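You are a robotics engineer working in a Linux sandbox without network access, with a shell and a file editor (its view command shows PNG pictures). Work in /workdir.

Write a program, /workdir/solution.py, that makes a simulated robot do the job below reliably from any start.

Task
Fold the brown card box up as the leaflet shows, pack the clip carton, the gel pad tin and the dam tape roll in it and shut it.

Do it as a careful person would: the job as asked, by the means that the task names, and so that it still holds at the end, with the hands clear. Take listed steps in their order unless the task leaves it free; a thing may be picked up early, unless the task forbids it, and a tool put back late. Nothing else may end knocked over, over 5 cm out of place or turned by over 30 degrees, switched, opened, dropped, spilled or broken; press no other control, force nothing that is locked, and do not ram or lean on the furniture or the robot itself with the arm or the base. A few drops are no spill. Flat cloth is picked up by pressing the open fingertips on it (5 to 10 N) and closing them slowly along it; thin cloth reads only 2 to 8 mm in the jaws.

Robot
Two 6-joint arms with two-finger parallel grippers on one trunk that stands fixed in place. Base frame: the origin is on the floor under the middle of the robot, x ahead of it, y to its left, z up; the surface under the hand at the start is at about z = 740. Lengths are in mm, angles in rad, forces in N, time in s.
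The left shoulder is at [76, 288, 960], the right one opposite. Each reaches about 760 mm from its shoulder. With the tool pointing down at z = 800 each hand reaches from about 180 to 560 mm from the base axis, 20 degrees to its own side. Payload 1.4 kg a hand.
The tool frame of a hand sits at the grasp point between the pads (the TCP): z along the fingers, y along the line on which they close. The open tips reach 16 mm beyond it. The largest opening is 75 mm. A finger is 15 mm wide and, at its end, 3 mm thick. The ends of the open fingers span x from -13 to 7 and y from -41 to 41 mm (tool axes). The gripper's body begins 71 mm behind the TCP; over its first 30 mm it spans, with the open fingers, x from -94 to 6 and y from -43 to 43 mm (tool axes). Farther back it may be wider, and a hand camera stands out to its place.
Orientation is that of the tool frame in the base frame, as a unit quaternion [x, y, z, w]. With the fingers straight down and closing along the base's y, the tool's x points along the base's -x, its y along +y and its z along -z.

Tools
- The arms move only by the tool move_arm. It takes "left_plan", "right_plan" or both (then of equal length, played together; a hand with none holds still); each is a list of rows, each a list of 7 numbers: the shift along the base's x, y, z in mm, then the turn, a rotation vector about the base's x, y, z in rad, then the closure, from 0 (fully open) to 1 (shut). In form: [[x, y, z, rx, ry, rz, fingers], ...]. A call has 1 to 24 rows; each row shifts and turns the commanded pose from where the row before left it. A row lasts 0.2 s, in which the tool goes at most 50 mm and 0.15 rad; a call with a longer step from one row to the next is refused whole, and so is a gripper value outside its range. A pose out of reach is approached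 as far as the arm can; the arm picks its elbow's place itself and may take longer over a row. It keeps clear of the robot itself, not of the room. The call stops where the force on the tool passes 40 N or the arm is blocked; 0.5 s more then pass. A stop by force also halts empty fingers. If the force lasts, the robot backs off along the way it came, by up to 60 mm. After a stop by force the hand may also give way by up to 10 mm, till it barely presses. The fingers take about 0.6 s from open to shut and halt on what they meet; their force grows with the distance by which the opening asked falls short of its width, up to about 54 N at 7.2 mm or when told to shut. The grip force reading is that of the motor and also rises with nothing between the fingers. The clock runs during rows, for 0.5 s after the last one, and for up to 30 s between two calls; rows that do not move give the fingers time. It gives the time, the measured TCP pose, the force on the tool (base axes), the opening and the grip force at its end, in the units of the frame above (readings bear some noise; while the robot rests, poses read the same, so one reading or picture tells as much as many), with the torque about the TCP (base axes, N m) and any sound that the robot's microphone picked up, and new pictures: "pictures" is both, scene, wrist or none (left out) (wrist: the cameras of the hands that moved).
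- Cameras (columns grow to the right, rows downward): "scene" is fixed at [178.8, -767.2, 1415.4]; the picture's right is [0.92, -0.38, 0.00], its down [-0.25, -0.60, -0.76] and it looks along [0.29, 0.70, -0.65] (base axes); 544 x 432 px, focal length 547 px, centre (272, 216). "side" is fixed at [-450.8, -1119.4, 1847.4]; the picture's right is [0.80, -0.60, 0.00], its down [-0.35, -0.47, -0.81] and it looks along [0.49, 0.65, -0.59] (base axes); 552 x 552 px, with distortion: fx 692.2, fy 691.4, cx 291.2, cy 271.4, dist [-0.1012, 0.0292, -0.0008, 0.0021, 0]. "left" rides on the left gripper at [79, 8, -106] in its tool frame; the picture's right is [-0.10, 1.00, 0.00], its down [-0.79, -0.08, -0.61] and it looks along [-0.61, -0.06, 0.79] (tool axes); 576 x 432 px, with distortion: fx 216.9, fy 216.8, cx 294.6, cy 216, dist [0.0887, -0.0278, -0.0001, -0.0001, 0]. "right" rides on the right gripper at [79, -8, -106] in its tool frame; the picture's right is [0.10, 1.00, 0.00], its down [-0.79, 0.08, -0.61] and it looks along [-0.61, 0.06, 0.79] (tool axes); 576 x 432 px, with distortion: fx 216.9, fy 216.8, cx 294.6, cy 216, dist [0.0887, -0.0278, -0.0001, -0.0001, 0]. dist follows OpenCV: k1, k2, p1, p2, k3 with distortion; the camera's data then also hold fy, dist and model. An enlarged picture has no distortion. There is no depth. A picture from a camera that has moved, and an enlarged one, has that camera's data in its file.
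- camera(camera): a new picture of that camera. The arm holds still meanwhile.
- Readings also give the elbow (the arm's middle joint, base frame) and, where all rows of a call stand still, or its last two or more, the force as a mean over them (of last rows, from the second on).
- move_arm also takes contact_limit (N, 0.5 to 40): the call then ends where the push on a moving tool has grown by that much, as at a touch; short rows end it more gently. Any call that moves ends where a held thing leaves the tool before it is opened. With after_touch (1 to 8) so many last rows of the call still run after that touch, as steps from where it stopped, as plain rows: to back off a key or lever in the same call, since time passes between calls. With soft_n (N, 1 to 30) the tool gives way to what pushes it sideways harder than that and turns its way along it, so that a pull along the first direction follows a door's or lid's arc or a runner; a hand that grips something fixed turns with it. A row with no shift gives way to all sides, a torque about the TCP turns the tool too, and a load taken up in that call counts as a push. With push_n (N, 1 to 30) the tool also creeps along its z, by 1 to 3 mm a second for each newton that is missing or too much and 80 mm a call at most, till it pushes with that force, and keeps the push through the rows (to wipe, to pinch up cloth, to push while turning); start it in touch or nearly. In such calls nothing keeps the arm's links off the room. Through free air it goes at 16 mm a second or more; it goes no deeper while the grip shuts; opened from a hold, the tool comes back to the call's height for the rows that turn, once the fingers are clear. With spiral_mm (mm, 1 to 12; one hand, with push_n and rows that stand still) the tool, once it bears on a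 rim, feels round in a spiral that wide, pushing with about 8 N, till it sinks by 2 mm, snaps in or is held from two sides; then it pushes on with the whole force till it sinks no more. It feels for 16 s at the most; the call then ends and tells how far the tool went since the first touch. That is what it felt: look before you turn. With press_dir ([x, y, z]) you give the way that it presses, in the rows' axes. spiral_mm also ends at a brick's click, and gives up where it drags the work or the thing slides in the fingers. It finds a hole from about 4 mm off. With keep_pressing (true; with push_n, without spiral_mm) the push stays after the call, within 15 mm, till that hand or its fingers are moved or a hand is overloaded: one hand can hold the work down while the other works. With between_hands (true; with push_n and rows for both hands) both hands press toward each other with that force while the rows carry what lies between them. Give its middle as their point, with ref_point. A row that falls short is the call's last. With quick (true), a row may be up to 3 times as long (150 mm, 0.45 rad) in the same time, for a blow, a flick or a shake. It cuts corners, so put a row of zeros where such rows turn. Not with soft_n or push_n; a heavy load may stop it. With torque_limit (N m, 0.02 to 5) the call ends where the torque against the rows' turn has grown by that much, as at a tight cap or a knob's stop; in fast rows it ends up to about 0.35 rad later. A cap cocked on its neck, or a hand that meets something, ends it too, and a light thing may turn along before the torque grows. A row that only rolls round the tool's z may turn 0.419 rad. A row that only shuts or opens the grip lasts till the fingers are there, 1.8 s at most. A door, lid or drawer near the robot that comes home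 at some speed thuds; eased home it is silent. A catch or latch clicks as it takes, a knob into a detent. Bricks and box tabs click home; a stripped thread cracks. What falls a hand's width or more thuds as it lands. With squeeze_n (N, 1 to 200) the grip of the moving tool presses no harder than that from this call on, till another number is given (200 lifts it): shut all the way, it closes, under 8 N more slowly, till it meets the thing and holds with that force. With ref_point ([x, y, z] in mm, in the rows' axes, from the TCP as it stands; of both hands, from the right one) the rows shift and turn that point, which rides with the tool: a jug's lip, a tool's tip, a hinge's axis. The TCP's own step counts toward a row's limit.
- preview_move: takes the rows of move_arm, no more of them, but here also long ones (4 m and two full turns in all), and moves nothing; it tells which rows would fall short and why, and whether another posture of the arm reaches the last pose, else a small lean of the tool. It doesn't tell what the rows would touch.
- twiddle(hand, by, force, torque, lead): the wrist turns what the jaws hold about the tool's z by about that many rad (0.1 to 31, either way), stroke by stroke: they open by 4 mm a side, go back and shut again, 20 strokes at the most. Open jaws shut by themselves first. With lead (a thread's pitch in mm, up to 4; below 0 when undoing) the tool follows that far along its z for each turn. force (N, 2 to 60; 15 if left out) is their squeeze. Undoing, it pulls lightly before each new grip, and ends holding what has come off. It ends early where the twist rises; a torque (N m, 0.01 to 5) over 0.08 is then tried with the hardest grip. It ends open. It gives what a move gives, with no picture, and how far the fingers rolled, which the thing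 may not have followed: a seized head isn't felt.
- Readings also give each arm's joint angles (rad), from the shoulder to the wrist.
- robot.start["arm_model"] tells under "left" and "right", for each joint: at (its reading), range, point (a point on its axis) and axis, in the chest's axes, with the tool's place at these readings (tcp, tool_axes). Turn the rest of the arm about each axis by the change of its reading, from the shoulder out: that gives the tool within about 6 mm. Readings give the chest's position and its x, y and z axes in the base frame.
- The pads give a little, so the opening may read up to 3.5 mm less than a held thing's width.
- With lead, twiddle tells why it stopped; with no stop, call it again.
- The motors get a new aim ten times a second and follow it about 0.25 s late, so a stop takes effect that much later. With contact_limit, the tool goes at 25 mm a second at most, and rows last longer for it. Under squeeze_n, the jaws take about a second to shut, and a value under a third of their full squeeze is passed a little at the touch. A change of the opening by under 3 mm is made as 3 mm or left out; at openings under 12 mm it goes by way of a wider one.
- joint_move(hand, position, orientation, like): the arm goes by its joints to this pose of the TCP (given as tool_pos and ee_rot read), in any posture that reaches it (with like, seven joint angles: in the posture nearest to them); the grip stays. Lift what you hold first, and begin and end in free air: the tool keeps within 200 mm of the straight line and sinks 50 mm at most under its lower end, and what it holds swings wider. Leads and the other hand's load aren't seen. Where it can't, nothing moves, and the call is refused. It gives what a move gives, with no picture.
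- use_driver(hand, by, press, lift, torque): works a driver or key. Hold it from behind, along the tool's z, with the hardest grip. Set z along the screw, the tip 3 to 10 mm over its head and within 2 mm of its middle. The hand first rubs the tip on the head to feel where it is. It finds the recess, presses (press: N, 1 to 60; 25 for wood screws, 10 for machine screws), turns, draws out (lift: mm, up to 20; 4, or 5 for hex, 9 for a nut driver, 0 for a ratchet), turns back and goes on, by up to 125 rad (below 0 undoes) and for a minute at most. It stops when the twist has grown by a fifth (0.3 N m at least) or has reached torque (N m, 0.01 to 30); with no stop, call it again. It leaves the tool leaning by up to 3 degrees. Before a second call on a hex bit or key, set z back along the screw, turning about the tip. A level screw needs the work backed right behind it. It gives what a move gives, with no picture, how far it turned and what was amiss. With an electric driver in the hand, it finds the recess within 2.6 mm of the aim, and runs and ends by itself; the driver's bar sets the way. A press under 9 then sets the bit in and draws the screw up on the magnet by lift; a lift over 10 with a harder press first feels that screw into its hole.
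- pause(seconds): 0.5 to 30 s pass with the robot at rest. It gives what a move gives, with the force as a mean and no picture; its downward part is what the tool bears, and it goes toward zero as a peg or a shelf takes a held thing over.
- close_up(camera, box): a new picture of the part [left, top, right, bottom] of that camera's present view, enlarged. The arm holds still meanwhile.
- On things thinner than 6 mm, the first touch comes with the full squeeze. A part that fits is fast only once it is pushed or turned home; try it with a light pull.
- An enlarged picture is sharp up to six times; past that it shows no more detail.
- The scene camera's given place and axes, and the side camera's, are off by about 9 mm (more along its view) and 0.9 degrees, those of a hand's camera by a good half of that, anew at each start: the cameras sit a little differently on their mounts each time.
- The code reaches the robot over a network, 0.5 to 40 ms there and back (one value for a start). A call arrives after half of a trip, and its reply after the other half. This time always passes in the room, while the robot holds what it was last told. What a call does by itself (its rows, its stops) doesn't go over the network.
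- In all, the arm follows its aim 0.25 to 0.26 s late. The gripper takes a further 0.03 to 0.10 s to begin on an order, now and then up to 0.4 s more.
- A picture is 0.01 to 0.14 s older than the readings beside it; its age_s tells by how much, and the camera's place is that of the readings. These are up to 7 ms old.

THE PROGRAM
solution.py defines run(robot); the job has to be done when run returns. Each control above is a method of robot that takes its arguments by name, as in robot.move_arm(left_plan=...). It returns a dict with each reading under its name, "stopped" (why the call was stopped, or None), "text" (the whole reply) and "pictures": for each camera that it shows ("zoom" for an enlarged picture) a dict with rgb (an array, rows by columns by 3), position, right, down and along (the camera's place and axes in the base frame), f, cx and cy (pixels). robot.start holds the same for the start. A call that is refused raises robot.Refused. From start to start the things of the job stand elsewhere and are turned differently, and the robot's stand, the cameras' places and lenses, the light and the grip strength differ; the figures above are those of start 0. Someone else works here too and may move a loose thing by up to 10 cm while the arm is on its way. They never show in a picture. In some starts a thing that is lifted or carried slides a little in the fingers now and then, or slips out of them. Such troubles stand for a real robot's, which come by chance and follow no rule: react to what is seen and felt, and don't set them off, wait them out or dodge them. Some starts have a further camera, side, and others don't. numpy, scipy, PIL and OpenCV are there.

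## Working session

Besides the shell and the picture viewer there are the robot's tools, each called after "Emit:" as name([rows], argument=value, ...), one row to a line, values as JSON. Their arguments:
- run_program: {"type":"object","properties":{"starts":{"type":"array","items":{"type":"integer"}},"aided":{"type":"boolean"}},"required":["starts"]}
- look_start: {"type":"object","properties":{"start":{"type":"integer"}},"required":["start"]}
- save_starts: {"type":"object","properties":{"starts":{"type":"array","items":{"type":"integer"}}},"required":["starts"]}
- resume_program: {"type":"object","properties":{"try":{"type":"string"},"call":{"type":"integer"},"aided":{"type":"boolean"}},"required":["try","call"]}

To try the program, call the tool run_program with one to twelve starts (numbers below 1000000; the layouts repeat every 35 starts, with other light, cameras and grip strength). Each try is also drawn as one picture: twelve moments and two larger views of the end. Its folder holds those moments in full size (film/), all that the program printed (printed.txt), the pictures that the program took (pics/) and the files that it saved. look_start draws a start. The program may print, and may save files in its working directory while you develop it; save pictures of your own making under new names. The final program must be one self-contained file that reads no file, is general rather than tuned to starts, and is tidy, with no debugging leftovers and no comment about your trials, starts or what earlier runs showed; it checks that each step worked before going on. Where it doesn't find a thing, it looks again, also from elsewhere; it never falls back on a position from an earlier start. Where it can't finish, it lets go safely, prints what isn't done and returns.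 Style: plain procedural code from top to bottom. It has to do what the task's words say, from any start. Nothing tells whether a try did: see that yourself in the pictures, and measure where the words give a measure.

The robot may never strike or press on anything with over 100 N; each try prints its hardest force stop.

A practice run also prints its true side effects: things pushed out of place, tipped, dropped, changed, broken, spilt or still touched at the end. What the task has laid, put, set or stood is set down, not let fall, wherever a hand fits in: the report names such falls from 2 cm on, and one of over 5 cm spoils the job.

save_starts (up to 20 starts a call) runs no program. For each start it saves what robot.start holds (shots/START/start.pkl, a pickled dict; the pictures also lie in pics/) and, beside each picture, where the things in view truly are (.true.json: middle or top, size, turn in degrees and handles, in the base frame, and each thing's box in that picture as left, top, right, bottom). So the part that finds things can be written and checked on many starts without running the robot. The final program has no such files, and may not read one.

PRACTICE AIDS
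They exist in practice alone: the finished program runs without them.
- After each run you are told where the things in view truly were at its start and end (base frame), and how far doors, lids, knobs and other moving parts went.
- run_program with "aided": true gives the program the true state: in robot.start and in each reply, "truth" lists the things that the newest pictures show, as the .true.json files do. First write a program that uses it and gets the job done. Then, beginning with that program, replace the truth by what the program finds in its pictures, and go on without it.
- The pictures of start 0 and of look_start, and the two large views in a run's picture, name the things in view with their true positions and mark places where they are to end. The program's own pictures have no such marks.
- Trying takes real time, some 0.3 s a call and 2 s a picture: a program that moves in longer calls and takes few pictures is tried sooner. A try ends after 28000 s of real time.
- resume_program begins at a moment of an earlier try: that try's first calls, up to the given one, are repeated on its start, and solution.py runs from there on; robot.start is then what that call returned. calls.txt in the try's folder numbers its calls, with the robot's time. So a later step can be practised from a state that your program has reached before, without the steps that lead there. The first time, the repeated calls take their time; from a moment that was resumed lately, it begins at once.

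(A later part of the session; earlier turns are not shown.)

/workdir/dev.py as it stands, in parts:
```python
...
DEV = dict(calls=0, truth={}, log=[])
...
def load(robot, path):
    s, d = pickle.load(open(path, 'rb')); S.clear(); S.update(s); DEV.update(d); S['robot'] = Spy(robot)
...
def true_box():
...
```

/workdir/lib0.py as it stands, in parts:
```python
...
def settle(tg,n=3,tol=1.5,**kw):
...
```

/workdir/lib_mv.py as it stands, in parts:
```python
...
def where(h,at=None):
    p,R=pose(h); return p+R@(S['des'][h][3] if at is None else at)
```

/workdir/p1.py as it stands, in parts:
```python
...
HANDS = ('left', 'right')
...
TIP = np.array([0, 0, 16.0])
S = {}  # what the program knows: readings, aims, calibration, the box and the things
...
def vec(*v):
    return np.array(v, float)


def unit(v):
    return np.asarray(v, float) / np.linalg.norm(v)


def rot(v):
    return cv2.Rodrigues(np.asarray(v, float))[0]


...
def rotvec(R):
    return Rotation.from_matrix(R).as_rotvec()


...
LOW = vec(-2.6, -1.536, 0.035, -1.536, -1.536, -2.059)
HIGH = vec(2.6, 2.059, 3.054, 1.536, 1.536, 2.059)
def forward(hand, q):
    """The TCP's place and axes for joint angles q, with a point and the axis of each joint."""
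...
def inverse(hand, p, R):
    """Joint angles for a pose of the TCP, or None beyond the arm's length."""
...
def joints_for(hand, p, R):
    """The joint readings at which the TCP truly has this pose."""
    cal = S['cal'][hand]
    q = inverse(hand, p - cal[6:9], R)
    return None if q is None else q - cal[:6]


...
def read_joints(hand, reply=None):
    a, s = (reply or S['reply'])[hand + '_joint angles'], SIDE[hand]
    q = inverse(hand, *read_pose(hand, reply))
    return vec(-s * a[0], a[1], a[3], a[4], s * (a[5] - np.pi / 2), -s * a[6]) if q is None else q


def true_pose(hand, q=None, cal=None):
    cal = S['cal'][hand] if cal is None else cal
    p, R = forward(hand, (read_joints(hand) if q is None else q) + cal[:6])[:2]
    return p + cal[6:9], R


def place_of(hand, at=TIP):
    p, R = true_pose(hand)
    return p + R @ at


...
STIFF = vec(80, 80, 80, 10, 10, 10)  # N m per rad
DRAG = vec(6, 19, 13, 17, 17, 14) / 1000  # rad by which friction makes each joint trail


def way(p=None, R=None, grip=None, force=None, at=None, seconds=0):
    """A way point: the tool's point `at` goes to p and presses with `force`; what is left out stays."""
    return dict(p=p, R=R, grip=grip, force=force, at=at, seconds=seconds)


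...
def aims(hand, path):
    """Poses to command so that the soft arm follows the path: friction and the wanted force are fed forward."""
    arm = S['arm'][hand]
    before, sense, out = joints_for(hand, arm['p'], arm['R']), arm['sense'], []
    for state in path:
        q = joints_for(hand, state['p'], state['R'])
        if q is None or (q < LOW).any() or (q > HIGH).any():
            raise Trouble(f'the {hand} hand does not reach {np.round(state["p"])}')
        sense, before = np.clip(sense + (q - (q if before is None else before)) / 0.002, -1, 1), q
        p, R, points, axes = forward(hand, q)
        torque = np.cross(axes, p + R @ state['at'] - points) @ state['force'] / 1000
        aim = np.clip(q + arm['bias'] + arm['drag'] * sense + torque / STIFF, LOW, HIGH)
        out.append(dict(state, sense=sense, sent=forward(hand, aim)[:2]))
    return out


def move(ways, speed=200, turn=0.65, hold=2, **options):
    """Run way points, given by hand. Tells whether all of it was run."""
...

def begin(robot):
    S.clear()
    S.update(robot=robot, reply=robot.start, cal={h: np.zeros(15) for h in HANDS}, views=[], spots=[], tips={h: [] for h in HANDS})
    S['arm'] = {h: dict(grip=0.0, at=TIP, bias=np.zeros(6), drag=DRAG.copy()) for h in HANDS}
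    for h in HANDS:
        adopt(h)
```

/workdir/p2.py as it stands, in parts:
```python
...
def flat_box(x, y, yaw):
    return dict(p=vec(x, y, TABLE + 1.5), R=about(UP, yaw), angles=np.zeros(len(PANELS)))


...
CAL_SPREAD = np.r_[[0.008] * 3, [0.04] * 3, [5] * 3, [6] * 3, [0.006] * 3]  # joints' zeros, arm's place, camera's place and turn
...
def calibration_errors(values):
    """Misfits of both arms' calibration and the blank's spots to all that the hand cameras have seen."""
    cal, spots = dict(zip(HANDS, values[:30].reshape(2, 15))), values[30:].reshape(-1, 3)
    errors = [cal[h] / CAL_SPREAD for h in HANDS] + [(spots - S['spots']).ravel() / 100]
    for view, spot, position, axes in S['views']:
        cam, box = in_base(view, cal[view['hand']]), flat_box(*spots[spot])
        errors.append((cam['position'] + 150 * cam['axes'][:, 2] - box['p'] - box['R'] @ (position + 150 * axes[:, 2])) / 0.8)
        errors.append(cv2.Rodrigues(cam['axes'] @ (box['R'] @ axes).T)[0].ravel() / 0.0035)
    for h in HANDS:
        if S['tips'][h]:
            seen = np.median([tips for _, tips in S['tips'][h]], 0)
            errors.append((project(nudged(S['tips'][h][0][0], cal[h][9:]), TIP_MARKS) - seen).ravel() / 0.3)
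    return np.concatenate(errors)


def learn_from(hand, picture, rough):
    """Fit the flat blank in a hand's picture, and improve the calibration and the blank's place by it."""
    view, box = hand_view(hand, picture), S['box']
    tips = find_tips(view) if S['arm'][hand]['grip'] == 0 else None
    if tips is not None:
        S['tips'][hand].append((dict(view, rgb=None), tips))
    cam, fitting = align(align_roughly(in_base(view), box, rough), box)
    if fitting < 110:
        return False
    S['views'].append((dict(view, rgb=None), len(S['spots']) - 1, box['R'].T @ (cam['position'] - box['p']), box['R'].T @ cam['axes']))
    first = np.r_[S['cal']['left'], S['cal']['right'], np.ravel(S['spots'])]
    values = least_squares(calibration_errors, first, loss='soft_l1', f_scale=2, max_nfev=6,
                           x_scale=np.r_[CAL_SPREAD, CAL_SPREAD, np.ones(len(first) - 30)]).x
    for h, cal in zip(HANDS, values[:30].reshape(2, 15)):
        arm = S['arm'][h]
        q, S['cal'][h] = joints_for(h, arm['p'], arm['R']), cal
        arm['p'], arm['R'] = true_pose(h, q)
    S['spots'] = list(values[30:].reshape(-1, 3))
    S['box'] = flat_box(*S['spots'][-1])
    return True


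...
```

Emit:
run_program(starts=[7,15,21], aided=true)

```text
start 7: the program crashed; ended at 107 s after 29 calls; force stops 0; side effects: none; picture: runs/020_start7/film.png
truly, at the start (base frame, mm): brown card box middle [429.0, 87.0, 741.0], turned -108.0 degrees; clip carton middle [501.0, -139.0, 750.0], turned 42.0 degrees; brown card box inside top [431.0, 86.0, 743.0], turned -108.0 degrees; gel pad tin middle [424.0, -242.0, 749.0], turned -121.0 degrees; dam tape roll middle [474.0, 362.0, 749.0], turned 108.0 degrees; brown card box left front ear middle [373.0, 222.0, 741.0], turned to -0.0 degrees (shut 90.0, open 0.0); brown card box front wall middle [340.0, 116.0, 741.0], turned to -0.0 degrees (shut 90.0, open 0.0); brown card box wall top middle [314.0, 125.0, 741.0], turned to -0.0 degrees (shut 90.0, open 0.0); brown card box inner wall middle [287.0, 133.0, 741.0], turned to -0.0 degrees (shut 90.0, open 0.0); brown card box right front ear middle [304.0, 11.0, 741.0], turned to -0.0 degrees (shut 90.0, open 0.0); brown card box right side middle [395.0, -19.0, 741.0], turned to 0.0 degrees (shut 90.0, open 0.0); brown card box left side middle [464.0, 192.0, 741.0], turned to 0.0 degrees (shut 90.0, open 0.0); brown card box right back ear middle [483.0, -48.0, 741.0], turned to 0.0 degrees (shut 90.0, open 0.0); brown card box left back ear middle [552.0, 163.0, 741.0], turned to 0.0 degrees (shut 90.0, open 0.0); brown card box back wall middle [518.0, 58.0, 741.0], turned to -0.0 degrees (shut 90.0, open 0.0); brown card box right lid wing middle [574.0, -66.0, 741.0], turned to 0.0 degrees (shut 90.0, open 0.0)
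truly, at the end (base frame, mm): brown card box middle [429.0, 87.0, 741.0], turned -108.0 degrees; clip carton middle [501.0, -139.0, 750.0], turned 42.0 degrees; brown card box inside top [431.0, 86.0, 743.0], turned -108.0 degrees; gel pad tin middle [424.0, -242.0, 749.0], turned -121.0 degrees; dam tape roll middle [474.0, 362.0, 749.0], turned 108.0 degrees; brown card box left front ear middle [374.0, 222.0, 742.0], turned to 0.0 degrees (shut 90.0, open 0.0); brown card box inner wall middle [288.0, 133.0, 742.0], turned to -0.0 degrees (shut 90.0, open 0.0); brown card box wall top middle [314.0, 124.0, 742.0], turned to -0.0 degrees (shut 90.0, open 0.0); brown card box left side middle [464.0, 192.0, 742.0], turned to 0.0 degrees (shut 90.0, open 0.0); brown card box front wall middle [340.0, 116.0, 742.0], turned to 0.0 degrees (shut 90.0, open 0.0); brown card box left back ear middle [552.0, 163.0, 742.0], turned to 0.0 degrees (shut 90.0, open 0.0); brown card box right front ear middle [305.0, 11.0, 742.0], turned to 0.0 degrees (shut 90.0, open 0.0); brown card box right side middle [395.0, -19.0, 742.0], turned to 0.0 degrees (shut 90.0, open 0.0); brown card box right back ear middle [483.0, -48.0, 742.0], turned to 0.0 degrees (shut 90.0, open 0.0); brown card box back wall middle [518.0, 57.0, 741.0], turned to 0.0 degrees (shut 90.0, open 0.0)
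truly, parts that move: brown card box left front ear turns from 90 (shut) to 0 (open) degrees: -0 at the start, -0 to -0 on the way, 0 at the end; brown card box front wall turns from 90 (shut) to 0 (open) degrees: -0 at the start, -0 to -0 on the way, 0 at the end; brown card box wall top turns from 90 (shut) to 0 (open) degrees: -0 at the start, -0 to -0 on the way, -0 at the end; brown card box inner wall turns from 90 (shut) to 0 (open) degrees: -0 at the start, -0 to -0 on the way, -0 at the end; brown card box right front ear turns from 90 (shut) to 0 (open) degrees: -0 at the start, -0 to -0 on the way, 0 at the end; brown card box right side turns from 90 (shut) to 0 (open) degrees: 0 at the start, 0 to 0 on the way, 0 at the end; brown card box left side turns from 90 (shut) to 0 (open) degrees: 0 at the start, 0 to 0 on the way, 0 at the end; brown card box right back ear turns from 90 (shut) to 0 (open) degrees: 0 at the start, 0 to 0 on the way, 0 at the end
time 60.2480742931366 12
left [ 0.2 -0.   0.2 -3.   0.   0.1] [-1.3 -0.1  1.1] [ 2.3  1.9 -3. ] [-0.4  0.3 -0.4] 5
right [-0.4  0.2  0.3 -2.4  0.4 -4.1] [1.3 0.1 3. ] [  9.5   2.6 -13.4] [-0.2 -0.1 -0.1] 5
[array([ 438.6,   85.2, -108.3])] [429.2  86.8 741.5] -108.18026656358059 rms 1.5317725432352383
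CHECKPOINT cal call 16 t 78.2
   touch 0 0 l at [4.2 0.5 2.1] err [ 4.2  0.5 -0.9] F [-1.9 -1.9 11. ] w 0.0
      harder l at [3.8 0.2 1.4] err [ 3.8  0.2 -1.6] F [-1.4  1.6 21.2] w 0.0
   touch 35 0 l at [-3.2 -0.2  1.6] err [-3.2 -0.2 -1.4] F [ 0.2 -0.9 11. ] w 0.0
      harder l at [-3.3 -1.   0.2] err [-3.3 -1.  -2.8] F [ 0.1 -0.4 21.4] w 0.0
   touch 0 -35 l at [-1.5 -3.9  5.3] err [-1.5 -3.9  2.3] F [-1.2 -1.5 15. ] w 0.0
      harder l at [-2.5 -6.7  3.1] err [-2.5 -6.7  0.1] F [-1.2 -4.9 25. ] w 0.0
Traceback (most recent call last):
  File "solution.py", line 613, in run
    move({h:[way(p+[0,0,60],R,1,at=TIP),way(p+[0,0,12])]})
    ~~~~^^^^^^^^^^^^^^^^^^^^^^^^^^^^^^^^^^^^^^^^^^^^^^^^^^
  File "solution.py", line 594, in move
    ok = _move(ways, **kw)
  File "solution.py", line 199, in move
    plan = {h: aims(h, path) for h, path in sample(ways, speed, turn).items()}
               ~~~~^^^^^^^^^
  File "solution.py", line 187, in aims
    raise Trouble(f'the {hand} hand does not reach {np.round(state["p"])}')
<run_path>.Trouble: the right hand does not reach [426.  49. 825.]

start 15: the program ran to its end; ended at 127 s after 41 calls; force stops 0; side effects: none; picture: runs/020_start15/film.png
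truly, at the start (base frame, mm): brown card box middle [396.0, 35.0, 741.0], turned -13.0 degrees; clip carton middle [259.0, -199.0, 750.0], turned -35.0 degrees; brown card box inside top [396.0, 37.0, 743.0], turned -13.0 degrees; gel pad tin middle [375.0, -267.0, 749.0], turned 139.0 degrees; dam tape roll middle [257.0, 340.0, 749.0], turned -87.0 degrees; brown card box left back ear middle [309.0, 151.0, 741.0], turned to 0.0 degrees (shut 90.0, open 0.0); brown card box back wall middle [417.0, 127.0, 741.0], turned to -0.0 degrees (shut 90.0, open 0.0); brown card box left lid wing middle [340.0, 239.0, 741.0], turned to 0.0 degrees (shut 90.0, open 0.0); brown card box lid middle [437.0, 213.0, 741.0], turned to -0.0 degrees (shut 90.0, open 0.0); brown card box left side middle [287.0, 61.0, 741.0], turned to -0.0 degrees (shut 90.0, open 0.0); brown card box lid flap middle [456.0, 295.0, 741.0], turned to 0.0 degrees (shut 90.0, open 0.0); brown card box right back ear middle [525.0, 101.0, 741.0], turned to 0.0 degrees (shut 90.0, open 0.0); brown card box right lid wing middle [536.0, 193.0, 741.0], turned to 0.0 degrees (shut 90.0, open 0.0); brown card box inner wall middle [362.0, -110.0, 741.0], turned to 0.0 degrees (shut 90.0, open 0.0); brown card box wall top middle [368.0, -83.0, 741.0], turned to -0.0 degrees (shut 90.0, open 0.0); brown card box right side middle [504.0, 10.0, 741.0], turned to -0.0 degrees (shut 90.0, open 0.0)
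truly, at the end (base frame, mm): brown card box middle [395.0, 35.0, 741.0], turned -13.0 degrees; clip carton middle [259.0, -199.0, 750.0], turned -35.0 degrees; brown card box inside top [395.0, 37.0, 743.0], turned -13.0 degrees; gel pad tin middle [375.0, -267.0, 749.0], turned 139.0 degrees; dam tape roll middle [257.0, 340.0, 749.0], turned -87.0 degrees; brown card box left lid wing middle [340.0, 239.0, 742.0], turned to -0.0 degrees (shut 90.0, open 0.0); brown card box lid flap middle [456.0, 294.0, 742.0], turned to -0.0 degrees (shut 90.0, open 0.0); brown card box left back ear middle [308.0, 151.0, 742.0], turned to 0.1 degrees (shut 90.0, open 0.0); brown card box lid middle [437.0, 213.0, 742.0], turned to 0.0 degrees (shut 90.0, open 0.0); brown card box inner wall middle [360.0, -110.0, 742.0], turned to -0.0 degrees (shut 90.0, open 0.0); brown card box back wall middle [416.0, 127.0, 741.0], turned to -0.0 degrees (shut 90.0, open 0.0); brown card box wall top middle [367.0, -83.0, 742.0], turned to 0.0 degrees (shut 90.0, open 0.0); brown card box left side middle [286.0, 61.0, 742.0], turned to 0.0 degrees (shut 90.0, open 0.0); brown card box right lid wing middle [535.0, 192.0, 742.0], turned to -0.0 degrees (shut 90.0, open 0.0); brown card box front wall middle [373.0, -56.0, 742.0], turned to 0.1 degrees (shut 90.0, open 0.0); brown card box left front ear middle [265.0, -32.0, 742.0], turned to -0.0 degrees (shut 90.0, open 0.0)
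truly, parts that move: brown card box left back ear turns from 90 (shut) to 0 (open) degrees: 0 at the start, 0 to 0.1 on the way, 0.1 at the end; brown card box back wall turns from 90 (shut) to 0 (open) degrees: -0 at the start, -0 to -0 on the way, -0 at the end; brown card box left lid wing turns from 90 (shut) to 0 (open) degrees: 0 at the start, 0 to 0 on the way, -0 at the end; brown card box lid turns from 90 (shut) to 0 (open) degrees: -0 at the start, -0 to -0 on the way, 0 at the end; brown card box left side turns from 90 (shut) to 0 (open) degrees: -0 at the start, -0 to -0 on the way, 0 at the end; brown card box lid flap turns from 90 (shut) to 0 (open) degrees: 0 at the start, 0 to 0 on the way, -0 at the end; brown card box right back ear turns from 90 (shut) to 0 (open) degrees: 0 at the start, 0 to 0.1 on the way, 0.1 at the end; brown card box right lid wing turns from 90 (shut) to 0 (open) degrees: 0 at the start, 0 to 0 on the way, -0 at the end
time 54.7930371761322 12
left [ 0.1  0.2 -0.  -3.   0.1 -1.4] [ 7.2 -0.7  2.8] [-9.1 -5.9  5.7] [-0.1 -0.  -0.4] 6
right [-0.5  0.3  0.2 -1.8 -0.4 -0.4] [11.7  1.4  2. ] [ 7.1  0.5 -0.5] [ 0.  -0.  -0.3] 5
[array([413.7,  33. , -13.4])] [395.6  35.4 741.5] -12.988630271892223 rms 1.3558140278678645
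CHECKPOINT cal call 15 t 67.9
   touch 0 0 l at [-0.3 -5.1  3. ] err [-0.3 -5.1  0. ] F [-3.6  1.6 10.6] w 0.0
      harder l at [-0.7 -4.6  2.3] err [-0.7 -4.6 -0.7] F [-2.9  1.4 21.1] w 0.0
   touch 35 0 l at [-1.1  1.3  2.8] err [-1.1  1.3 -0.2] F [-0.9 -0.2 11.1] w 0.0
      harder l at [-1.8  1.6  1.4] err [-1.8  1.6 -1.6] F [ 0.4  0.1 22. ] w 0.0
   touch 0 -35 l at [-1.4 -0.8  6.4] err [-1.4 -0.8  3.4] F [-4.1  0.7 14.3] w 0.0
      harder l at [-3.7  0.   4.6] err [-3.7  0.   1.6] F [-2.4  1.  23.8] w 0.0
   touch 0 0 r at [1.1 0.7 1.8] err [ 1.1  0.7 -1.2] F [ 2.5  4.  11.4] w 0.0
      harder r at [0.5 0.3 0.4] err [ 0.5  0.3 -2.6] F [ 2.5  2.1 21.4] w 0.0
   touch 35 0 r at [ 0.1 -4.2  1.4] err [ 0.1 -4.2 -1.6] F [-0.1 -1.2 10.8] w 0.0
      harder r at [-0.1 -5.1 -0.5] err [-0.1 -5.1 -3.5] F [-0.5 -1.2 21.1] w 0.0
   touch 0 -35 r at [-1.9  0.6  5.5] err [-1.9  0.6  2.5] F [ 0.1 -0.4 12.4] w 0.0
      harder r at [-3.7 -1.7  3.2] err [-3.7 -1.7  0.2] F [-1.1 -3.  21.4] w 0.0
CHECKPOINT end call 41 t 127.4

start 21: the program crashed; ended at 80 s after 17 calls; force stops 0; side effects: none; picture: runs/020_start21/film.png
truly, at the start (base frame, mm): brown card box middle [439.0, -103.0, 741.0], turned -85.0 degrees; clip carton middle [464.0, -298.0, 750.0], turned -149.0 degrees; brown card box inside top [440.0, -103.0, 743.0], turned -85.0 degrees; gel pad tin middle [451.0, -403.0, 749.0], turned 82.0 degrees; dam tape roll middle [440.0, 94.0, 749.0], turned 75.0 degrees; brown card box left front ear middle [335.0, 0.0, 741.0], turned to -0.0 degrees (shut 90.0, open 0.0); brown card box right front ear middle [353.0, -221.0, 741.0], turned to -0.0 degrees (shut 90.0, open 0.0); brown card box inner wall middle [290.0, -115.0, 741.0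], turned to -0.0 degrees (shut 90.0, open 0.0); brown card box wall top middle [317.0, -113.0, 741.0], turned to -0.0 degrees (shut 90.0, open 0.0); brown card box left side middle [430.0, 8.0, 741.0], turned to 0.0 degrees (shut 90.0, open 0.0); brown card box front wall middle [345.0, -110.0, 741.0], turned to -0.0 degrees (shut 90.0, open 0.0); brown card box right side middle [448.0, -214.0, 741.0], turned to 0.0 degrees (shut 90.0, open 0.0); brown card box left back ear middle [522.0, 15.0, 741.0], turned to 0.0 degrees (shut 90.0, open 0.0); brown card box right back ear middle [540.0, -206.0, 741.0], turned to 0.0 degrees (shut 90.0, open 0.0); brown card box back wall middle [532.0, -95.0, 741.0], turned to -0.0 degrees (shut 90.0, open 0.0); brown card box left lid wing middle [615.0, 12.0, 741.0], turned to 0.0 degrees (shut 90.0, open 0.0)
truly, at the end (base frame, mm): brown card box middle [439.0, -103.0, 741.0], turned -85.0 degrees; clip carton middle [464.0, -298.0, 750.0], turned -149.0 degrees; brown card box inside top [440.0, -103.0, 743.0], turned -85.0 degrees; gel pad tin middle [451.0, -403.0, 749.0], turned 82.0 degrees; dam tape roll middle [440.0, 94.0, 749.0], turned 75.0 degrees; brown card box right front ear middle [353.0, -221.0, 741.0], turned to -0.0 degrees (shut 90.0, open 0.0); brown card box right side middle [448.0, -214.0, 741.0], turned to 0.0 degrees (shut 90.0, open 0.0); brown card box inner wall middle [290.0, -115.0, 741.0], turned to -0.0 degrees (shut 90.0, open 0.0); brown card box wall top middle [317.0, -113.0, 741.0], turned to -0.0 degrees (shut 90.0, open 0.0); brown card box front wall middle [345.0, -110.0, 741.0], turned to -0.0 degrees (shut 90.0, open 0.0); brown card box right back ear middle [540.0, -206.0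, 741.0], turned to 0.0 degrees (shut 90.0, open 0.0); brown card box left front ear middle [335.0, 0.0, 741.0], turned to -0.0 degrees (shut 90.0, open 0.0); brown card box back wall middle [532.0, -95.0, 741.0], turned to -0.0 degrees (shut 90.0, open 0.0); brown card box right lid wing middle [631.0, -188.0, 741.0], turned to 0.0 degrees (shut 90.0, open 0.0); brown card box left side middle [430.0, 8.0, 741.0], turned to 0.0 degrees (shut 90.0, open 0.0)
truly, parts that move: brown card box left front ear turns from 90 (shut) to 0 (open) degrees: -0 at the start, -0 to -0 on the way, -0 at the end; brown card box right front ear turns from 90 (shut) to 0 (open) degrees: -0 at the start, -0 to -0 on the way, -0 at the end; brown card box inner wall turns from 90 (shut) to 0 (open) degrees: -0 at the start, -0 to -0 on the way, -0 at the end; brown card box wall top turns from 90 (shut) to 0 (open) degrees: -0 at the start, -0 to -0 on the way, -0 at the end; brown card box left side turns from 90 (shut) to 0 (open) degrees: 0 at the start, 0 to 0 on the way, 0 at the end; brown card box front wall turns from 90 (shut) to 0 (open) degrees: -0 at the start, -0 to -0 on the way, -0 at the end; brown card box right side turns from 90 (shut) to 0 (open) degrees: 0 at the start, 0 to 0 on the way, 0 at the end; brown card box left back ear turns from 90 (shut) to 0 (open) degrees: 0 at the start, 0 to 0 on the way, 0 at the end
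time 60.050352573394775 12
left [-0.6  0.1  0.1  0.3  2.3  5.2] [  3.1 -11.4   0.8] [-1.3 -1.6  1.6] [-0.4 -0.2 -0.6] 4
right [-0.4  0.   0.1 -0.8  1.3  0.2] [ -0.7 -10.    0.2] [ 0.9 -2.2 -5.3] [ 0.   0.  -0.1] 5
[array([ 439.7, -110.7,  -85.4])] [ 438.8 -102.8  741.5] -85.32706465406847 rms 1.333822878703503
CHECKPOINT cal call 17 t 80.2
Traceback (most recent call last):
  File "solution.py", line 613, in run
    move({h:[way(p+[0,0,60],R,1,at=TIP),way(p+[0,0,12])]})
    ~~~~^^^^^^^^^^^^^^^^^^^^^^^^^^^^^^^^^^^^^^^^^^^^^^^^^^
  File "solution.py", line 594, in move
    ok = _move(ways, **kw)
  File "solution.py", line 199, in move
    plan = {h: aims(h, path) for h, path in sample(ways, speed, turn).items()}
               ~~~~^^^^^^^^^
  File "solution.py", line 187, in aims
    raise Trouble(f'the {hand} hand does not reach {np.round(state["p"])}')
<run_path>.Trouble: the left hand does not reach [428. -76. 825.]
```

```bash
cd /workdir; cat > t11.py <<'EOF'
import pickle,json,time
exec(open('p1.py').read()+open('p2.py').read())
np.set_printoptions(precision=0,suppress=True,linewidth=200)
for st in (7,15,21):
  s,d=pickle.load(open(f'runs/020_start{st}/ck_cal.pkl','rb'))
  for h in HANDS:
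    rows=[]
    for l in d['log']:
        if h in l:
            a,q,cal,hold=l[h]; qa=inverse(h,*a['sent']); rows.append(np.r_[(qa-q)*1000,a['sense'],q])
    rows=np.array(rows); print(st,h)
    for j in range(6):
        p=rows[rows[:,6+j]>.9,j]; m=rows[rows[:,6+j]<-.9,j]; print('  ',j,p,m)
EOF
python t11.py
```

```text
7 left
   0 [ 4.  5. -5.] [-5. -6. -5. -2. -7.]
   1 [14.  8. 19. 16. 24. 17.] [-19. -16.]
   2 [14. 14.] [-18. -18. -17. -15. -20. -20.]
   3 [14.  9. 16.  5. 11.  6.] [-12. -17.]
   4 [16. 10. 16. 16.] [-11. -17. -15.  -9.]
   5 [ 6. 14. 13. 13. 14.  5.] [-11. -10.]
7 right
   0 [ 4. 10.  4.] [10. -4. -4.  1. -7.]
   1 [24. 17. 17. 22. 35.] [-15. -21. -15.]
   2 [10. 14. 18.] [-16.  -8. -25. -40.]
   3 [ 3. 25. 25. 13.] [ -8. -20. -19. -16.]
   4 [ 9. 16. 17. 18. 13.] [-16. -18.  -9.]
   5 [ 9. 12.] [  2.  -8. -14.  -6.  -6. -13.]
15 left
   0 [3. 8. 7. 5.] [-5. -3. -5. -5.]
   1 [15. 22. 23. 18.] [-15. -23. -23.]
   2 [15. 12. 10. 10. 17.] [-15. -17. -19.]
   3 [ 9. 13.  9.] [-11. -20. -13. -13. -17.]
   4 [16. 12. 13. 14.] [ -9. -16. -19. -12.]
   5 [11.  7. 15.  9. 12.] [-14.  -5. -10.]
15 right
   0 [2. 2. 6. 2.] [-2.  0.  2. -2.]
   1 [20. 16. 16. 21. 16.] [-13. -22. -16.]
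   2 [ 9.  6. 13. 15. 11.] [-15. -16. -23.]
   3 [ 9.  6. 17. 12.] [-12. -13. -18. -18.]
   4 [14. 16. 15. 14.] [ -5. -13. -11. -13.]
   5 [12. 10. 15.] [-11.  -9.  -4.  -9.  -6.]
21 left
   0 [9. 6. 4. 6. 9.] [-1. -8. -2.]
   1 [15. 24. 23. 27. 26. 14.] [ -7. -14.]
   2 [13. 13. 18.] [-25. -24. -20. -28. -20.]
   3 [12. 23. 11.  9.] [ -7. -20. -25. -19.]
   4 [ 7. 19. 16. 10.] [-13. -14. -22. -17.]
   5 [19.  8. 16.  5. 19.] [-12. -14. -11.]
21 right
   0 [13. 10.  3.  7.] [-6. -9. -8. -2.]
   1 [13.  6. 23.  9. 12.] [ -8. -18.]
   2 [13. 15.  8. 11.  9.] [-21. -14. -17.]
   3 [12.  7.  9.] [ -7. -14. -15.  -9. -12.]
   4 [12. 11. 16. 17.] [-12.  -7. -19. -12.]
   5 [13. 13. 13.] [ -6.  -2. -16. -12. -10.]
```

```bash
cd /workdir; python - <<'EOF'
s=open('p1.py').read()
s=s.replace("""    before, sense, out = joints_for(hand, arm['p'], arm['R']), arm['sense'], []
""","""    before, sense, lag, out = joints_for(hand, arm['p'], arm['R']), arm['sense'], arm['lag'], []
""")
s=s.replace("""        sense, before = np.clip(sense + (q - (q if before is None else before)) / 0.002, -1, 1), q
""","""        step, before = q - (q if before is None else before), q
        sense, lag = np.clip(sense + step / 0.002, -1, 1), LAG + (lag - LAG) * np.exp(-np.abs(step) / 0.25)
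""")
s=s.replace("""        aim = np.clip(q + arm['bias'] + arm['drag'] * sense + torque / STIFF, LOW, HIGH)
        out.append(dict(state, sense=sense, sent=forward(hand, aim)[:2]))
""","""        aim = np.clip(q + lag[0] + (lag[1] - lag[0]) * (sense + 1) / 2 + torque / STIFF, LOW, HIGH)
        out.append(dict(state, sense=sense, lag=lag, sent=forward(hand, aim)[:2]))
""")
s=s.replace("""DRAG = vec(6, 19, 13, 17, 17, 14) / 1000  # rad by which friction makes each joint trail
""","""LAG = np.array([[-5, -17, -19, -15, -13, -10], [6, 19, 13, 13, 14, 12]]) / 1000  # rad by which each joint trails, either way
""")
s=s.replace("dict(grip=0.0, at=TIP, bias=np.zeros(6), drag=DRAG.copy())","dict(grip=0.0, at=TIP, lag=LAG)")
s=s.replace("""def begin(robot):""","""def settle(*hands, within=1.0):
    \"\"\"Bring hands that touch nothing nearer to their aims, learning how far each joint trails here.\"\"\"
    for _ in range(4):
        off = [h for h in hands if np.linalg.norm(place_of(h) - S['arm'][h]['p'] - S['arm'][h]['R'] @ TIP) > within]
        for h in hands:
            arm, q = S['arm'][h], read_joints(h)
            trail, miss = inverse(h, *arm['sent']) - q, joints_for(h, arm['p'], arm['R']) - q
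            arm['lag'] = np.where([arm['sense'] < -0.9, arm['sense'] > 0.9], np.clip(trail, LAG - 0.015, LAG + 0.015), arm['lag'])
            if h in off:
                arm['sense'] = np.where(np.abs(miss) > vec(1, 1, 1, 2, 2, 8) / 1000, np.sign(miss), arm['sense'])
        if not off:
            break
        move({h: way() for h in off})


def begin(robot):""")
open('p1.py','w').write(s)
s=open('p2.py').read()
s=s.replace("""    first = np.r_[S['cal']['left'], S['cal']['right'], np.ravel(S['spots'])]
    values = least_squares(calibration_errors, first, loss='soft_l1', f_scale=2, max_nfev=6,
                           x_scale=np.r_[CAL_SPREAD, CAL_SPREAD, np.ones(len(first) - 30)]).x
""","""    recalibrate()
    return True


def recalibrate():
    values = np.r_[S['cal']['left'], S['cal']['right'], np.ravel(S['spots'])]
    steps = np.r_[CAL_SPREAD, CAL_SPREAD, np.ones(len(values) - 30)] / 100
    slopes = None
    for _ in range(4):
        errors = calibration_errors(values)
        if slopes is None:
            slopes = np.column_stack([calibration_errors(values + step) - errors for step in np.diag(steps)])
            weights = np.ones(len(errors))
        else:
            weights = (1 + (errors / 3) ** 2) ** -0.5
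        values = values - steps * np.linalg.lstsq(slopes * weights[:, None], errors * weights, rcond=None)[0]
""")
s=s.replace("""    S['box'] = flat_box(*S['spots'][-1])
    return True
""","""    S['box'] = flat_box(*S['spots'][-1])
""")
s=s.replace("(spots - S['spots']).ravel() / 100]","(spots - S['spots']).ravel() / 1000]")
open('p2.py','w').write(s)
EOF
cat > t11.py <<'EOF'
import pickle,json,time
exec(open('p1.py').read()+open('p2.py').read()+open('dev.py').read())
for st in (7,15,21):
  s,d=pickle.load(open(f'runs/020_start{st}/ck_cal.pkl','rb')); S.update(s); DEV.update(d); t=time.time()
  recalibrate(); recalibrate(); print(time.time()-t)
  for h in HANDS: c=S['cal'][h]; print(h,np.degrees(c[:6]),c[6:9],c[9:12],np.degrees(c[12:]),len(S['tips'][h]))
  e=calibration_errors(np.r_[S['cal']['left'],S['cal']['right'],np.ravel(S['spots'])])
  b=true_box(); print(S['spots'],b['p'],'rms',e[33:-8].reshape(-1,6).std(0),e[-8:])
EOF
python t11.py
```

```text
0.7199249267578125
left [ 0.2 -0.   0.1 -3.   0.   0.1] [-1.2 -0.2  1. ] [ 2.2  1.9 -3. ] [-0.4  0.3 -0.4] 5
right [-0.4  0.3  0.2 -2.4  0.4 -4.1] [1.2 0.2 3. ] [  9.4   2.6 -13.4] [-0.2 -0.1 -0.1] 5
[array([ 438.8,   85.1, -108.3])] [429.2  86.8 741.5] rms [1.8 1.8 1.8 1.  1.5 1. ] [ 1.7  0.7 -2.4  0.4  2.1  1.  -1.6  0.1]
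0.6888339519500732
left [ 0.2  0.2 -0.  -3.   0.1 -1.4] [-2.3 -0.5  2.9] [-9.1 -5.9  5.7] [-0.1 -0.  -0.4] 6
right [-0.4  0.2  0.3 -1.8 -0.3 -0.9] [2.3 0.5 2.9] [6.1 1.8 1.3] [0.1 0.  0.3] 5
[array([404.8,  33.9, -13.3])] [395.6  35.4 741.5] rms [1.5 0.8 1.3 1.1 1.2 0.9] [ 1.9  1.3 -0.9 -0.2  0.1 -0.8 -0.2  0.3]
0.7296662330627441
left [-0.1  0.2  0.3 -0.1  2.4  5. ] [-0.6 -0.5  2.6] [-1.4 -1.3  1.6] [-0.4 -0.2 -0.5] 4
right [ 0.   0.1  0.5 -1.3  1.4 -0. ] [0.6 0.5 2.2] [ 0.3 -1.7 -5.2] [0.1 0.1 0.1] 5
[array([439.3, -96.6, -84.9])] [ 438.8 -102.8  741.5] rms [1.8 1.2 0.9 0.7 1.4 1. ] [ 0.3  1.  -0.3 -0.3  1.3 -0.  -0.9 -0.5]
```

```bash
cd /workdir; cat > t12.py <<'EOF'
import pickle,json,time
exec(open('p1.py').read()+open('p2.py').read()+open('dev.py').read())
np.set_printoptions(precision=2)
D=pickle.load(open('cal.pkl','rb'))
TB={7:(429.06,86.76,-108.16),15:(395.7,35.3,-13.18),21:(438.66,-102.74,-85.36)}
rows={}
for st in TB:
  s,d=pickle.load(open(f'runs/020_start{st}/ck_cal.pkl','rb')); b=flat_box(*TB[st])
  for h in HANDS:
    L=[]; prev=None
    for hh,q,p,R,c,e,f in D[st]:
        if hh!=h: continue
        A=np.column_stack([c['right'],c['down'],c['along']]); q=inverse(h,p,R)
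        L.append((q,np.zeros(6) if prev is None else np.tanh((q-prev)/.05),R.T@(c['position']-p),R.T@A,c['position']+e[:3],rot(e[3:])@A)); prev=q
    for v,_,pos,ax in s['views']:
        if v['hand']==h:
            l=[l[h] for l in d['log'] if h in l and np.allclose(l[h][1],v['joints'])][0]
            L.append((v['joints'],l[0]['sense'],v['position'],v['axes'],b['p']+b['R']@pos,b['R']@ax))
    rows[st,h]=L
def grav(h,q):
    p,R,P,A=forward(h,q)
    ms=[(1.47,(P[1]+P[2])/2,1),(0.98,(P[2]+P[3])/2,2),(0.46,(P[3]+P[4])/2,3),(0.36,P[4]+R@[0,0,20],4),(0.75,p+R@[-30,0,-100],5)]
    return np.array([sum(m*9.81*np.cross(c-P[j],[0,0,-1])@A[j]/1000 for m,c,k in ms if k>=j) for j in range(6)])
# linear model around a first nonlinear fit
def lin(st,h):
    L=rows[st,h]
    def res(v):
        o=[]
        for q,s,ct,At,cp,Ao in L:
            p,R=true_pose(h,q,v); c=p+R@(ct+v[9:12]); A=R@rot(v[12:15])@At
            o.append(np.r_[c+150*A[:,2]-cp-150*Ao[:,2],rotvec(A@Ao.T)*200])
        return np.ravel(o)
    r=least_squares(lambda v:np.r_[res(v),.5*v/CAL_SPREAD],np.zeros(15),x_scale=CAL_SPREAD); n=len(L)*6
    J=r.jac[:n]; y=-r.fun[:n]+J@r.x
    F={}; Jq=J[:,:6].reshape(-1,6,6); G=np.array([grav(h,l[0]) for l in L]); Q=np.array([l[0] for l in L]); Sn=np.array([l[1] for l in L])
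    F['flex']=(Jq*G[:,None]).reshape(n,6)*.005; F['gsign']=(Jq*np.tanh(G/.03)[:,None]).reshape(n,6)*.005; F['dir']=(Jq*Sn[:,None]).reshape(n,6)*.005
    F['scale']=(Jq*(Q-Q.mean(0))[:,None]).reshape(n,6)*.01
    F['harm']=np.hstack([(Jq*f(k*Q)[:,None]).reshape(n,6)*.003 for f in (np.sin,np.cos) for k in (2,)])
    K=[];T=[];B=[]
    for l in L:
        p,R,P,A=forward(h,l[0]+r.x[:6]); c=p+R@(l[2]+150*l[3][:,2]); fr=[]
        for j in range(6):
            a=A[j]; u=unit(np.cross(a,A[j+1]) if j<5 and abs(a@A[j+1])<.9 else ((P[j+1]-P[j]) if j<5 else R[:,0])); fr.append((u,np.cross(a,u),a))
        K.append(np.array([np.r_[d,0,0,0] for f in fr for d in f]).T); T.append(np.array([np.r_[np.cross(d,c-P[j]),200*d]*.003 for j,f in enumerate(fr) for d in f[:2]]).T)
        B.append(np.array([np.r_[np.cross(d,c-P[0]),200*d]*.003 for d in np.eye(3)[:2]]).T)
    F['links']=np.vstack(K); F['tilts']=np.vstack(T); F['base']=np.vstack(B)
    return J*CAL_SPREAD,y,F
M={k:lin(*k) for k in rows}
def ev(own,shared,sig=.45):
    from scipy.linalg import block_diag
    X=block_diag(*[np.hstack([J]+[F[f] for f in own]) for J,y,F in M.values()]); y=np.concatenate([m[1] for m in M.values()]); n0=X.shape[1]
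    if shared: X=np.hstack([X,np.vstack([np.hstack([F[f] for f in shared]) for J,_,F in M.values()])])
    C=X@X.T+sig**2*np.eye(len(y)); Ci=np.linalg.inv(C); a=Ci@y; loo=np.array([np.linalg.solve(Ci[i:i+6,i:i+6],a[i:i+6]) for i in range(0,len(y),6)])
    print(own,shared,'loo',loo.std(0),(X.T@a)[n0:] if shared and len(shared)==1 else '')
ev([],[])
for f in M[7,'left'][2]: ev([],[f]); ev([f],[])
ev([],['flex','gsign','dir','links']); ev(['links'],['flex','gsign','dir']); ev(['links','tilts'],['flex','gsign','dir']); ev(['scale'],['flex','gsign','dir']);ev(['harm'],['flex','gsign','dir']); ev(['links','tilts','harm','flex','gsign','dir'],['flex','gsign','dir'])
EOF
python t12.py
```

```text
[] [] loo [1.18 0.99 0.98 0.68 0.91 0.73] 
[] ['flex'] loo [0.86 0.98 0.91 0.61 0.52 0.67] [0.   0.13 0.43 1.69 0.35 3.61]
['flex'] [] loo [0.88 0.99 0.93 0.62 0.56 0.69] 
[] ['gsign'] loo [0.97 0.99 0.98 0.66 0.66 0.63] [0.   0.62 0.6  0.82 0.25 0.76]
['gsign'] [] loo [0.97 1.   0.98 0.66 0.7  0.62] 
[] ['dir'] loo [1.12 0.79 0.92 0.68 0.77 0.56] [-0.44 -0.28 -0.42 -0.46 -0.11 -0.27]
['dir'] [] loo [1.16 0.78 0.95 0.71 0.79 0.59] 
[] ['scale'] loo [1.07 0.99 0.95 0.63 0.6  0.66] [-0.24 -0.61 -1.05 -1.09  0.12 -0.13]
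['scale'] [] loo [1.1  1.   0.97 0.66 0.68 0.69] 
[] ['harm'] loo [1.07 1.05 1.   0.66 0.69 0.71] [-0.42  1.46  1.43 -0.29  0.06 -0.44 -0.33  1.03 -0.19  2.03 -0.39 -0.01]
['harm'] [] loo [1.15 1.06 1.08 0.71 0.75 0.68] 
[] ['links'] loo [0.91 0.98 0.87 0.66 0.89 0.68] [-2.92  0.07 -0.39 -0.29  0.88 -0.07 -2.94  0.59 -0.07 -3.74  0.59 -0.07  0.19  0.32 -0.59  0.26 -0.02 -0.32]
['links'] [] loo [0.92 1.01 0.76 0.65 0.88 0.67] 
[] ['tilts'] loo [1.2  1.   0.98 0.7  0.92 0.72] [-0.09 -0.63 -0.83  0.54 -0.34  0.13 -0.19 -1.46  0.3   0.07 -0.6  -0.07]
['tilts'] [] loo [1.02 0.99 0.98 0.69 0.87 0.71] 
[] ['base'] loo [0.99 0.93 0.62 0.69 0.91 0.62] [-0.16 -4.23]
['base'] [] loo [0.94 0.98 0.59 0.55 0.78 0.66] 
[] ['flex', 'gsign', 'dir', 'links'] loo [0.78 0.8  0.84 0.64 0.46 0.48] 
['links'] ['flex', 'gsign', 'dir'] loo [0.7  0.79 0.69 0.59 0.43 0.49] 
['links', 'tilts'] ['flex', 'gsign', 'dir'] loo [0.7  0.8  0.68 0.61 0.42 0.44] 
['scale'] ['flex', 'gsign', 'dir'] loo [0.73 0.82 0.84 0.64 0.47 0.51] 
['harm'] ['flex', 'gsign', 'dir'] loo [0.8  0.87 0.9  0.64 0.49 0.51] 
['links', 'tilts', 'harm', 'flex', 'gsign', 'dir'] ['flex', 'gsign', 'dir'] loo [0.75 0.89 0.74 0.64 0.52 0.5 ] 
```

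```bash
cd /workdir; python - <<'EOF'
s=open('t12.py').read()
s=s.replace("F['links']=np.vstack(K)","""F['mflex']=np.vstack([np.column_stack([b[:,0]*-np.sin(q[0])*g[1],b[:,1]*np.cos(q[0])*g[1]])*.1 for b,q,g in zip(B,Q,G)])
    F['links']=np.vstack(K)""")
s=s[:s.index("ev([],[])")].replace("if shared and len(shared)==1","if shared")
s+="""
ev([],['mflex'])
ev([],['base','flex','dir'])
ev([],['base','flex','gsign','dir'])
ev(['base'],['base','flex','gsign','dir'])
ev(['base'],['base','mflex','flex','gsign','dir'])
ev(['base','links'],['base','flex','gsign','dir'])
ev(['base','flex','dir','gsign'],['base','flex','gsign','dir'])
ev(['base'],['base','gsign','dir'])
ev(['base'],['base','dir'])
ev(['base'],['base','flex','dir'])
ev(['base'],['base'])
"""
open('t12.py','w').write(s)
EOF
python t12.py
```

```text
[] ['mflex'] loo [0.97 0.94 0.63 0.7  0.82 0.62] [ 3.64 -0.45]
[] ['base', 'flex', 'dir'] loo [0.65 0.68 0.5  0.36 0.39 0.38] [-0.2  -5.18  0.    0.11  0.25  1.61  3.2   0.05 -0.46 -0.11 -0.06 -0.04 -0.17 -0.23]
[] ['base', 'flex', 'gsign', 'dir'] loo [0.61 0.7  0.5  0.36 0.36 0.37] [-0.19 -5.23  0.    0.1   0.21  1.17  2.33 -0.17  0.    1.38 -0.37  0.29  0.24  0.08 -0.45 -0.12 -0.06 -0.04 -0.18 -0.23]
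['base'] ['base', 'flex', 'gsign', 'dir'] loo [0.61 0.71 0.48 0.36 0.35 0.37] [-0.16 -4.09  0.    0.09  0.18  1.1   1.91 -0.27  0.    1.1  -0.27  0.3   0.24  0.04 -0.45 -0.12 -0.07 -0.05 -0.18 -0.24]
['base'] ['base', 'mflex', 'flex', 'gsign', 'dir'] loo [0.61 0.71 0.48 0.36 0.36 0.36] [-0.15 -3.4   0.45 -0.45  0.    0.11  0.18  1.11  1.85 -0.25  0.    0.86 -0.27  0.29  0.23  0.07 -0.45 -0.12 -0.08 -0.07 -0.18 -0.24]
['base', 'links'] ['base', 'flex', 'gsign', 'dir'] loo [0.6  0.74 0.5  0.34 0.35 0.36] [-0.2  -3.91  0.    0.1   0.21  1.15  1.81 -0.24  0.    0.86 -0.15  0.26  0.23  0.06 -0.47 -0.11 -0.06 -0.08 -0.2  -0.23]
['base', 'flex', 'dir', 'gsign'] ['base', 'flex', 'gsign', 'dir'] loo [0.63 0.73 0.53 0.39 0.45 0.38] [-0.01 -4.11  0.    0.08  0.15  0.92  1.69 -0.2   0.    1.   -0.2   0.28  0.22  0.08 -0.4  -0.11 -0.04 -0.01 -0.14 -0.21]
['base'] ['base', 'gsign', 'dir'] loo [0.65 0.75 0.51 0.39 0.46 0.39] [-0.18 -3.72  0.    1.84  0.13  0.69  0.47  0.01 -0.46 -0.13 -0.15 -0.15 -0.24 -0.26]
['base'] ['base', 'dir'] loo [0.83 0.73 0.58 0.47 0.65 0.47] [-0.17 -2.95 -0.5  -0.17 -0.27 -0.4  -0.32 -0.25]
['base'] ['base', 'flex', 'dir'] loo [0.66 0.69 0.49 0.35 0.38 0.37] [-0.16 -4.06  0.    0.11  0.22  1.55  2.8  -0.24 -0.46 -0.11 -0.06 -0.05 -0.17 -0.24]
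['base'] ['base'] loo [0.93 0.97 0.59 0.55 0.79 0.66] [-0.18 -2.64]
```

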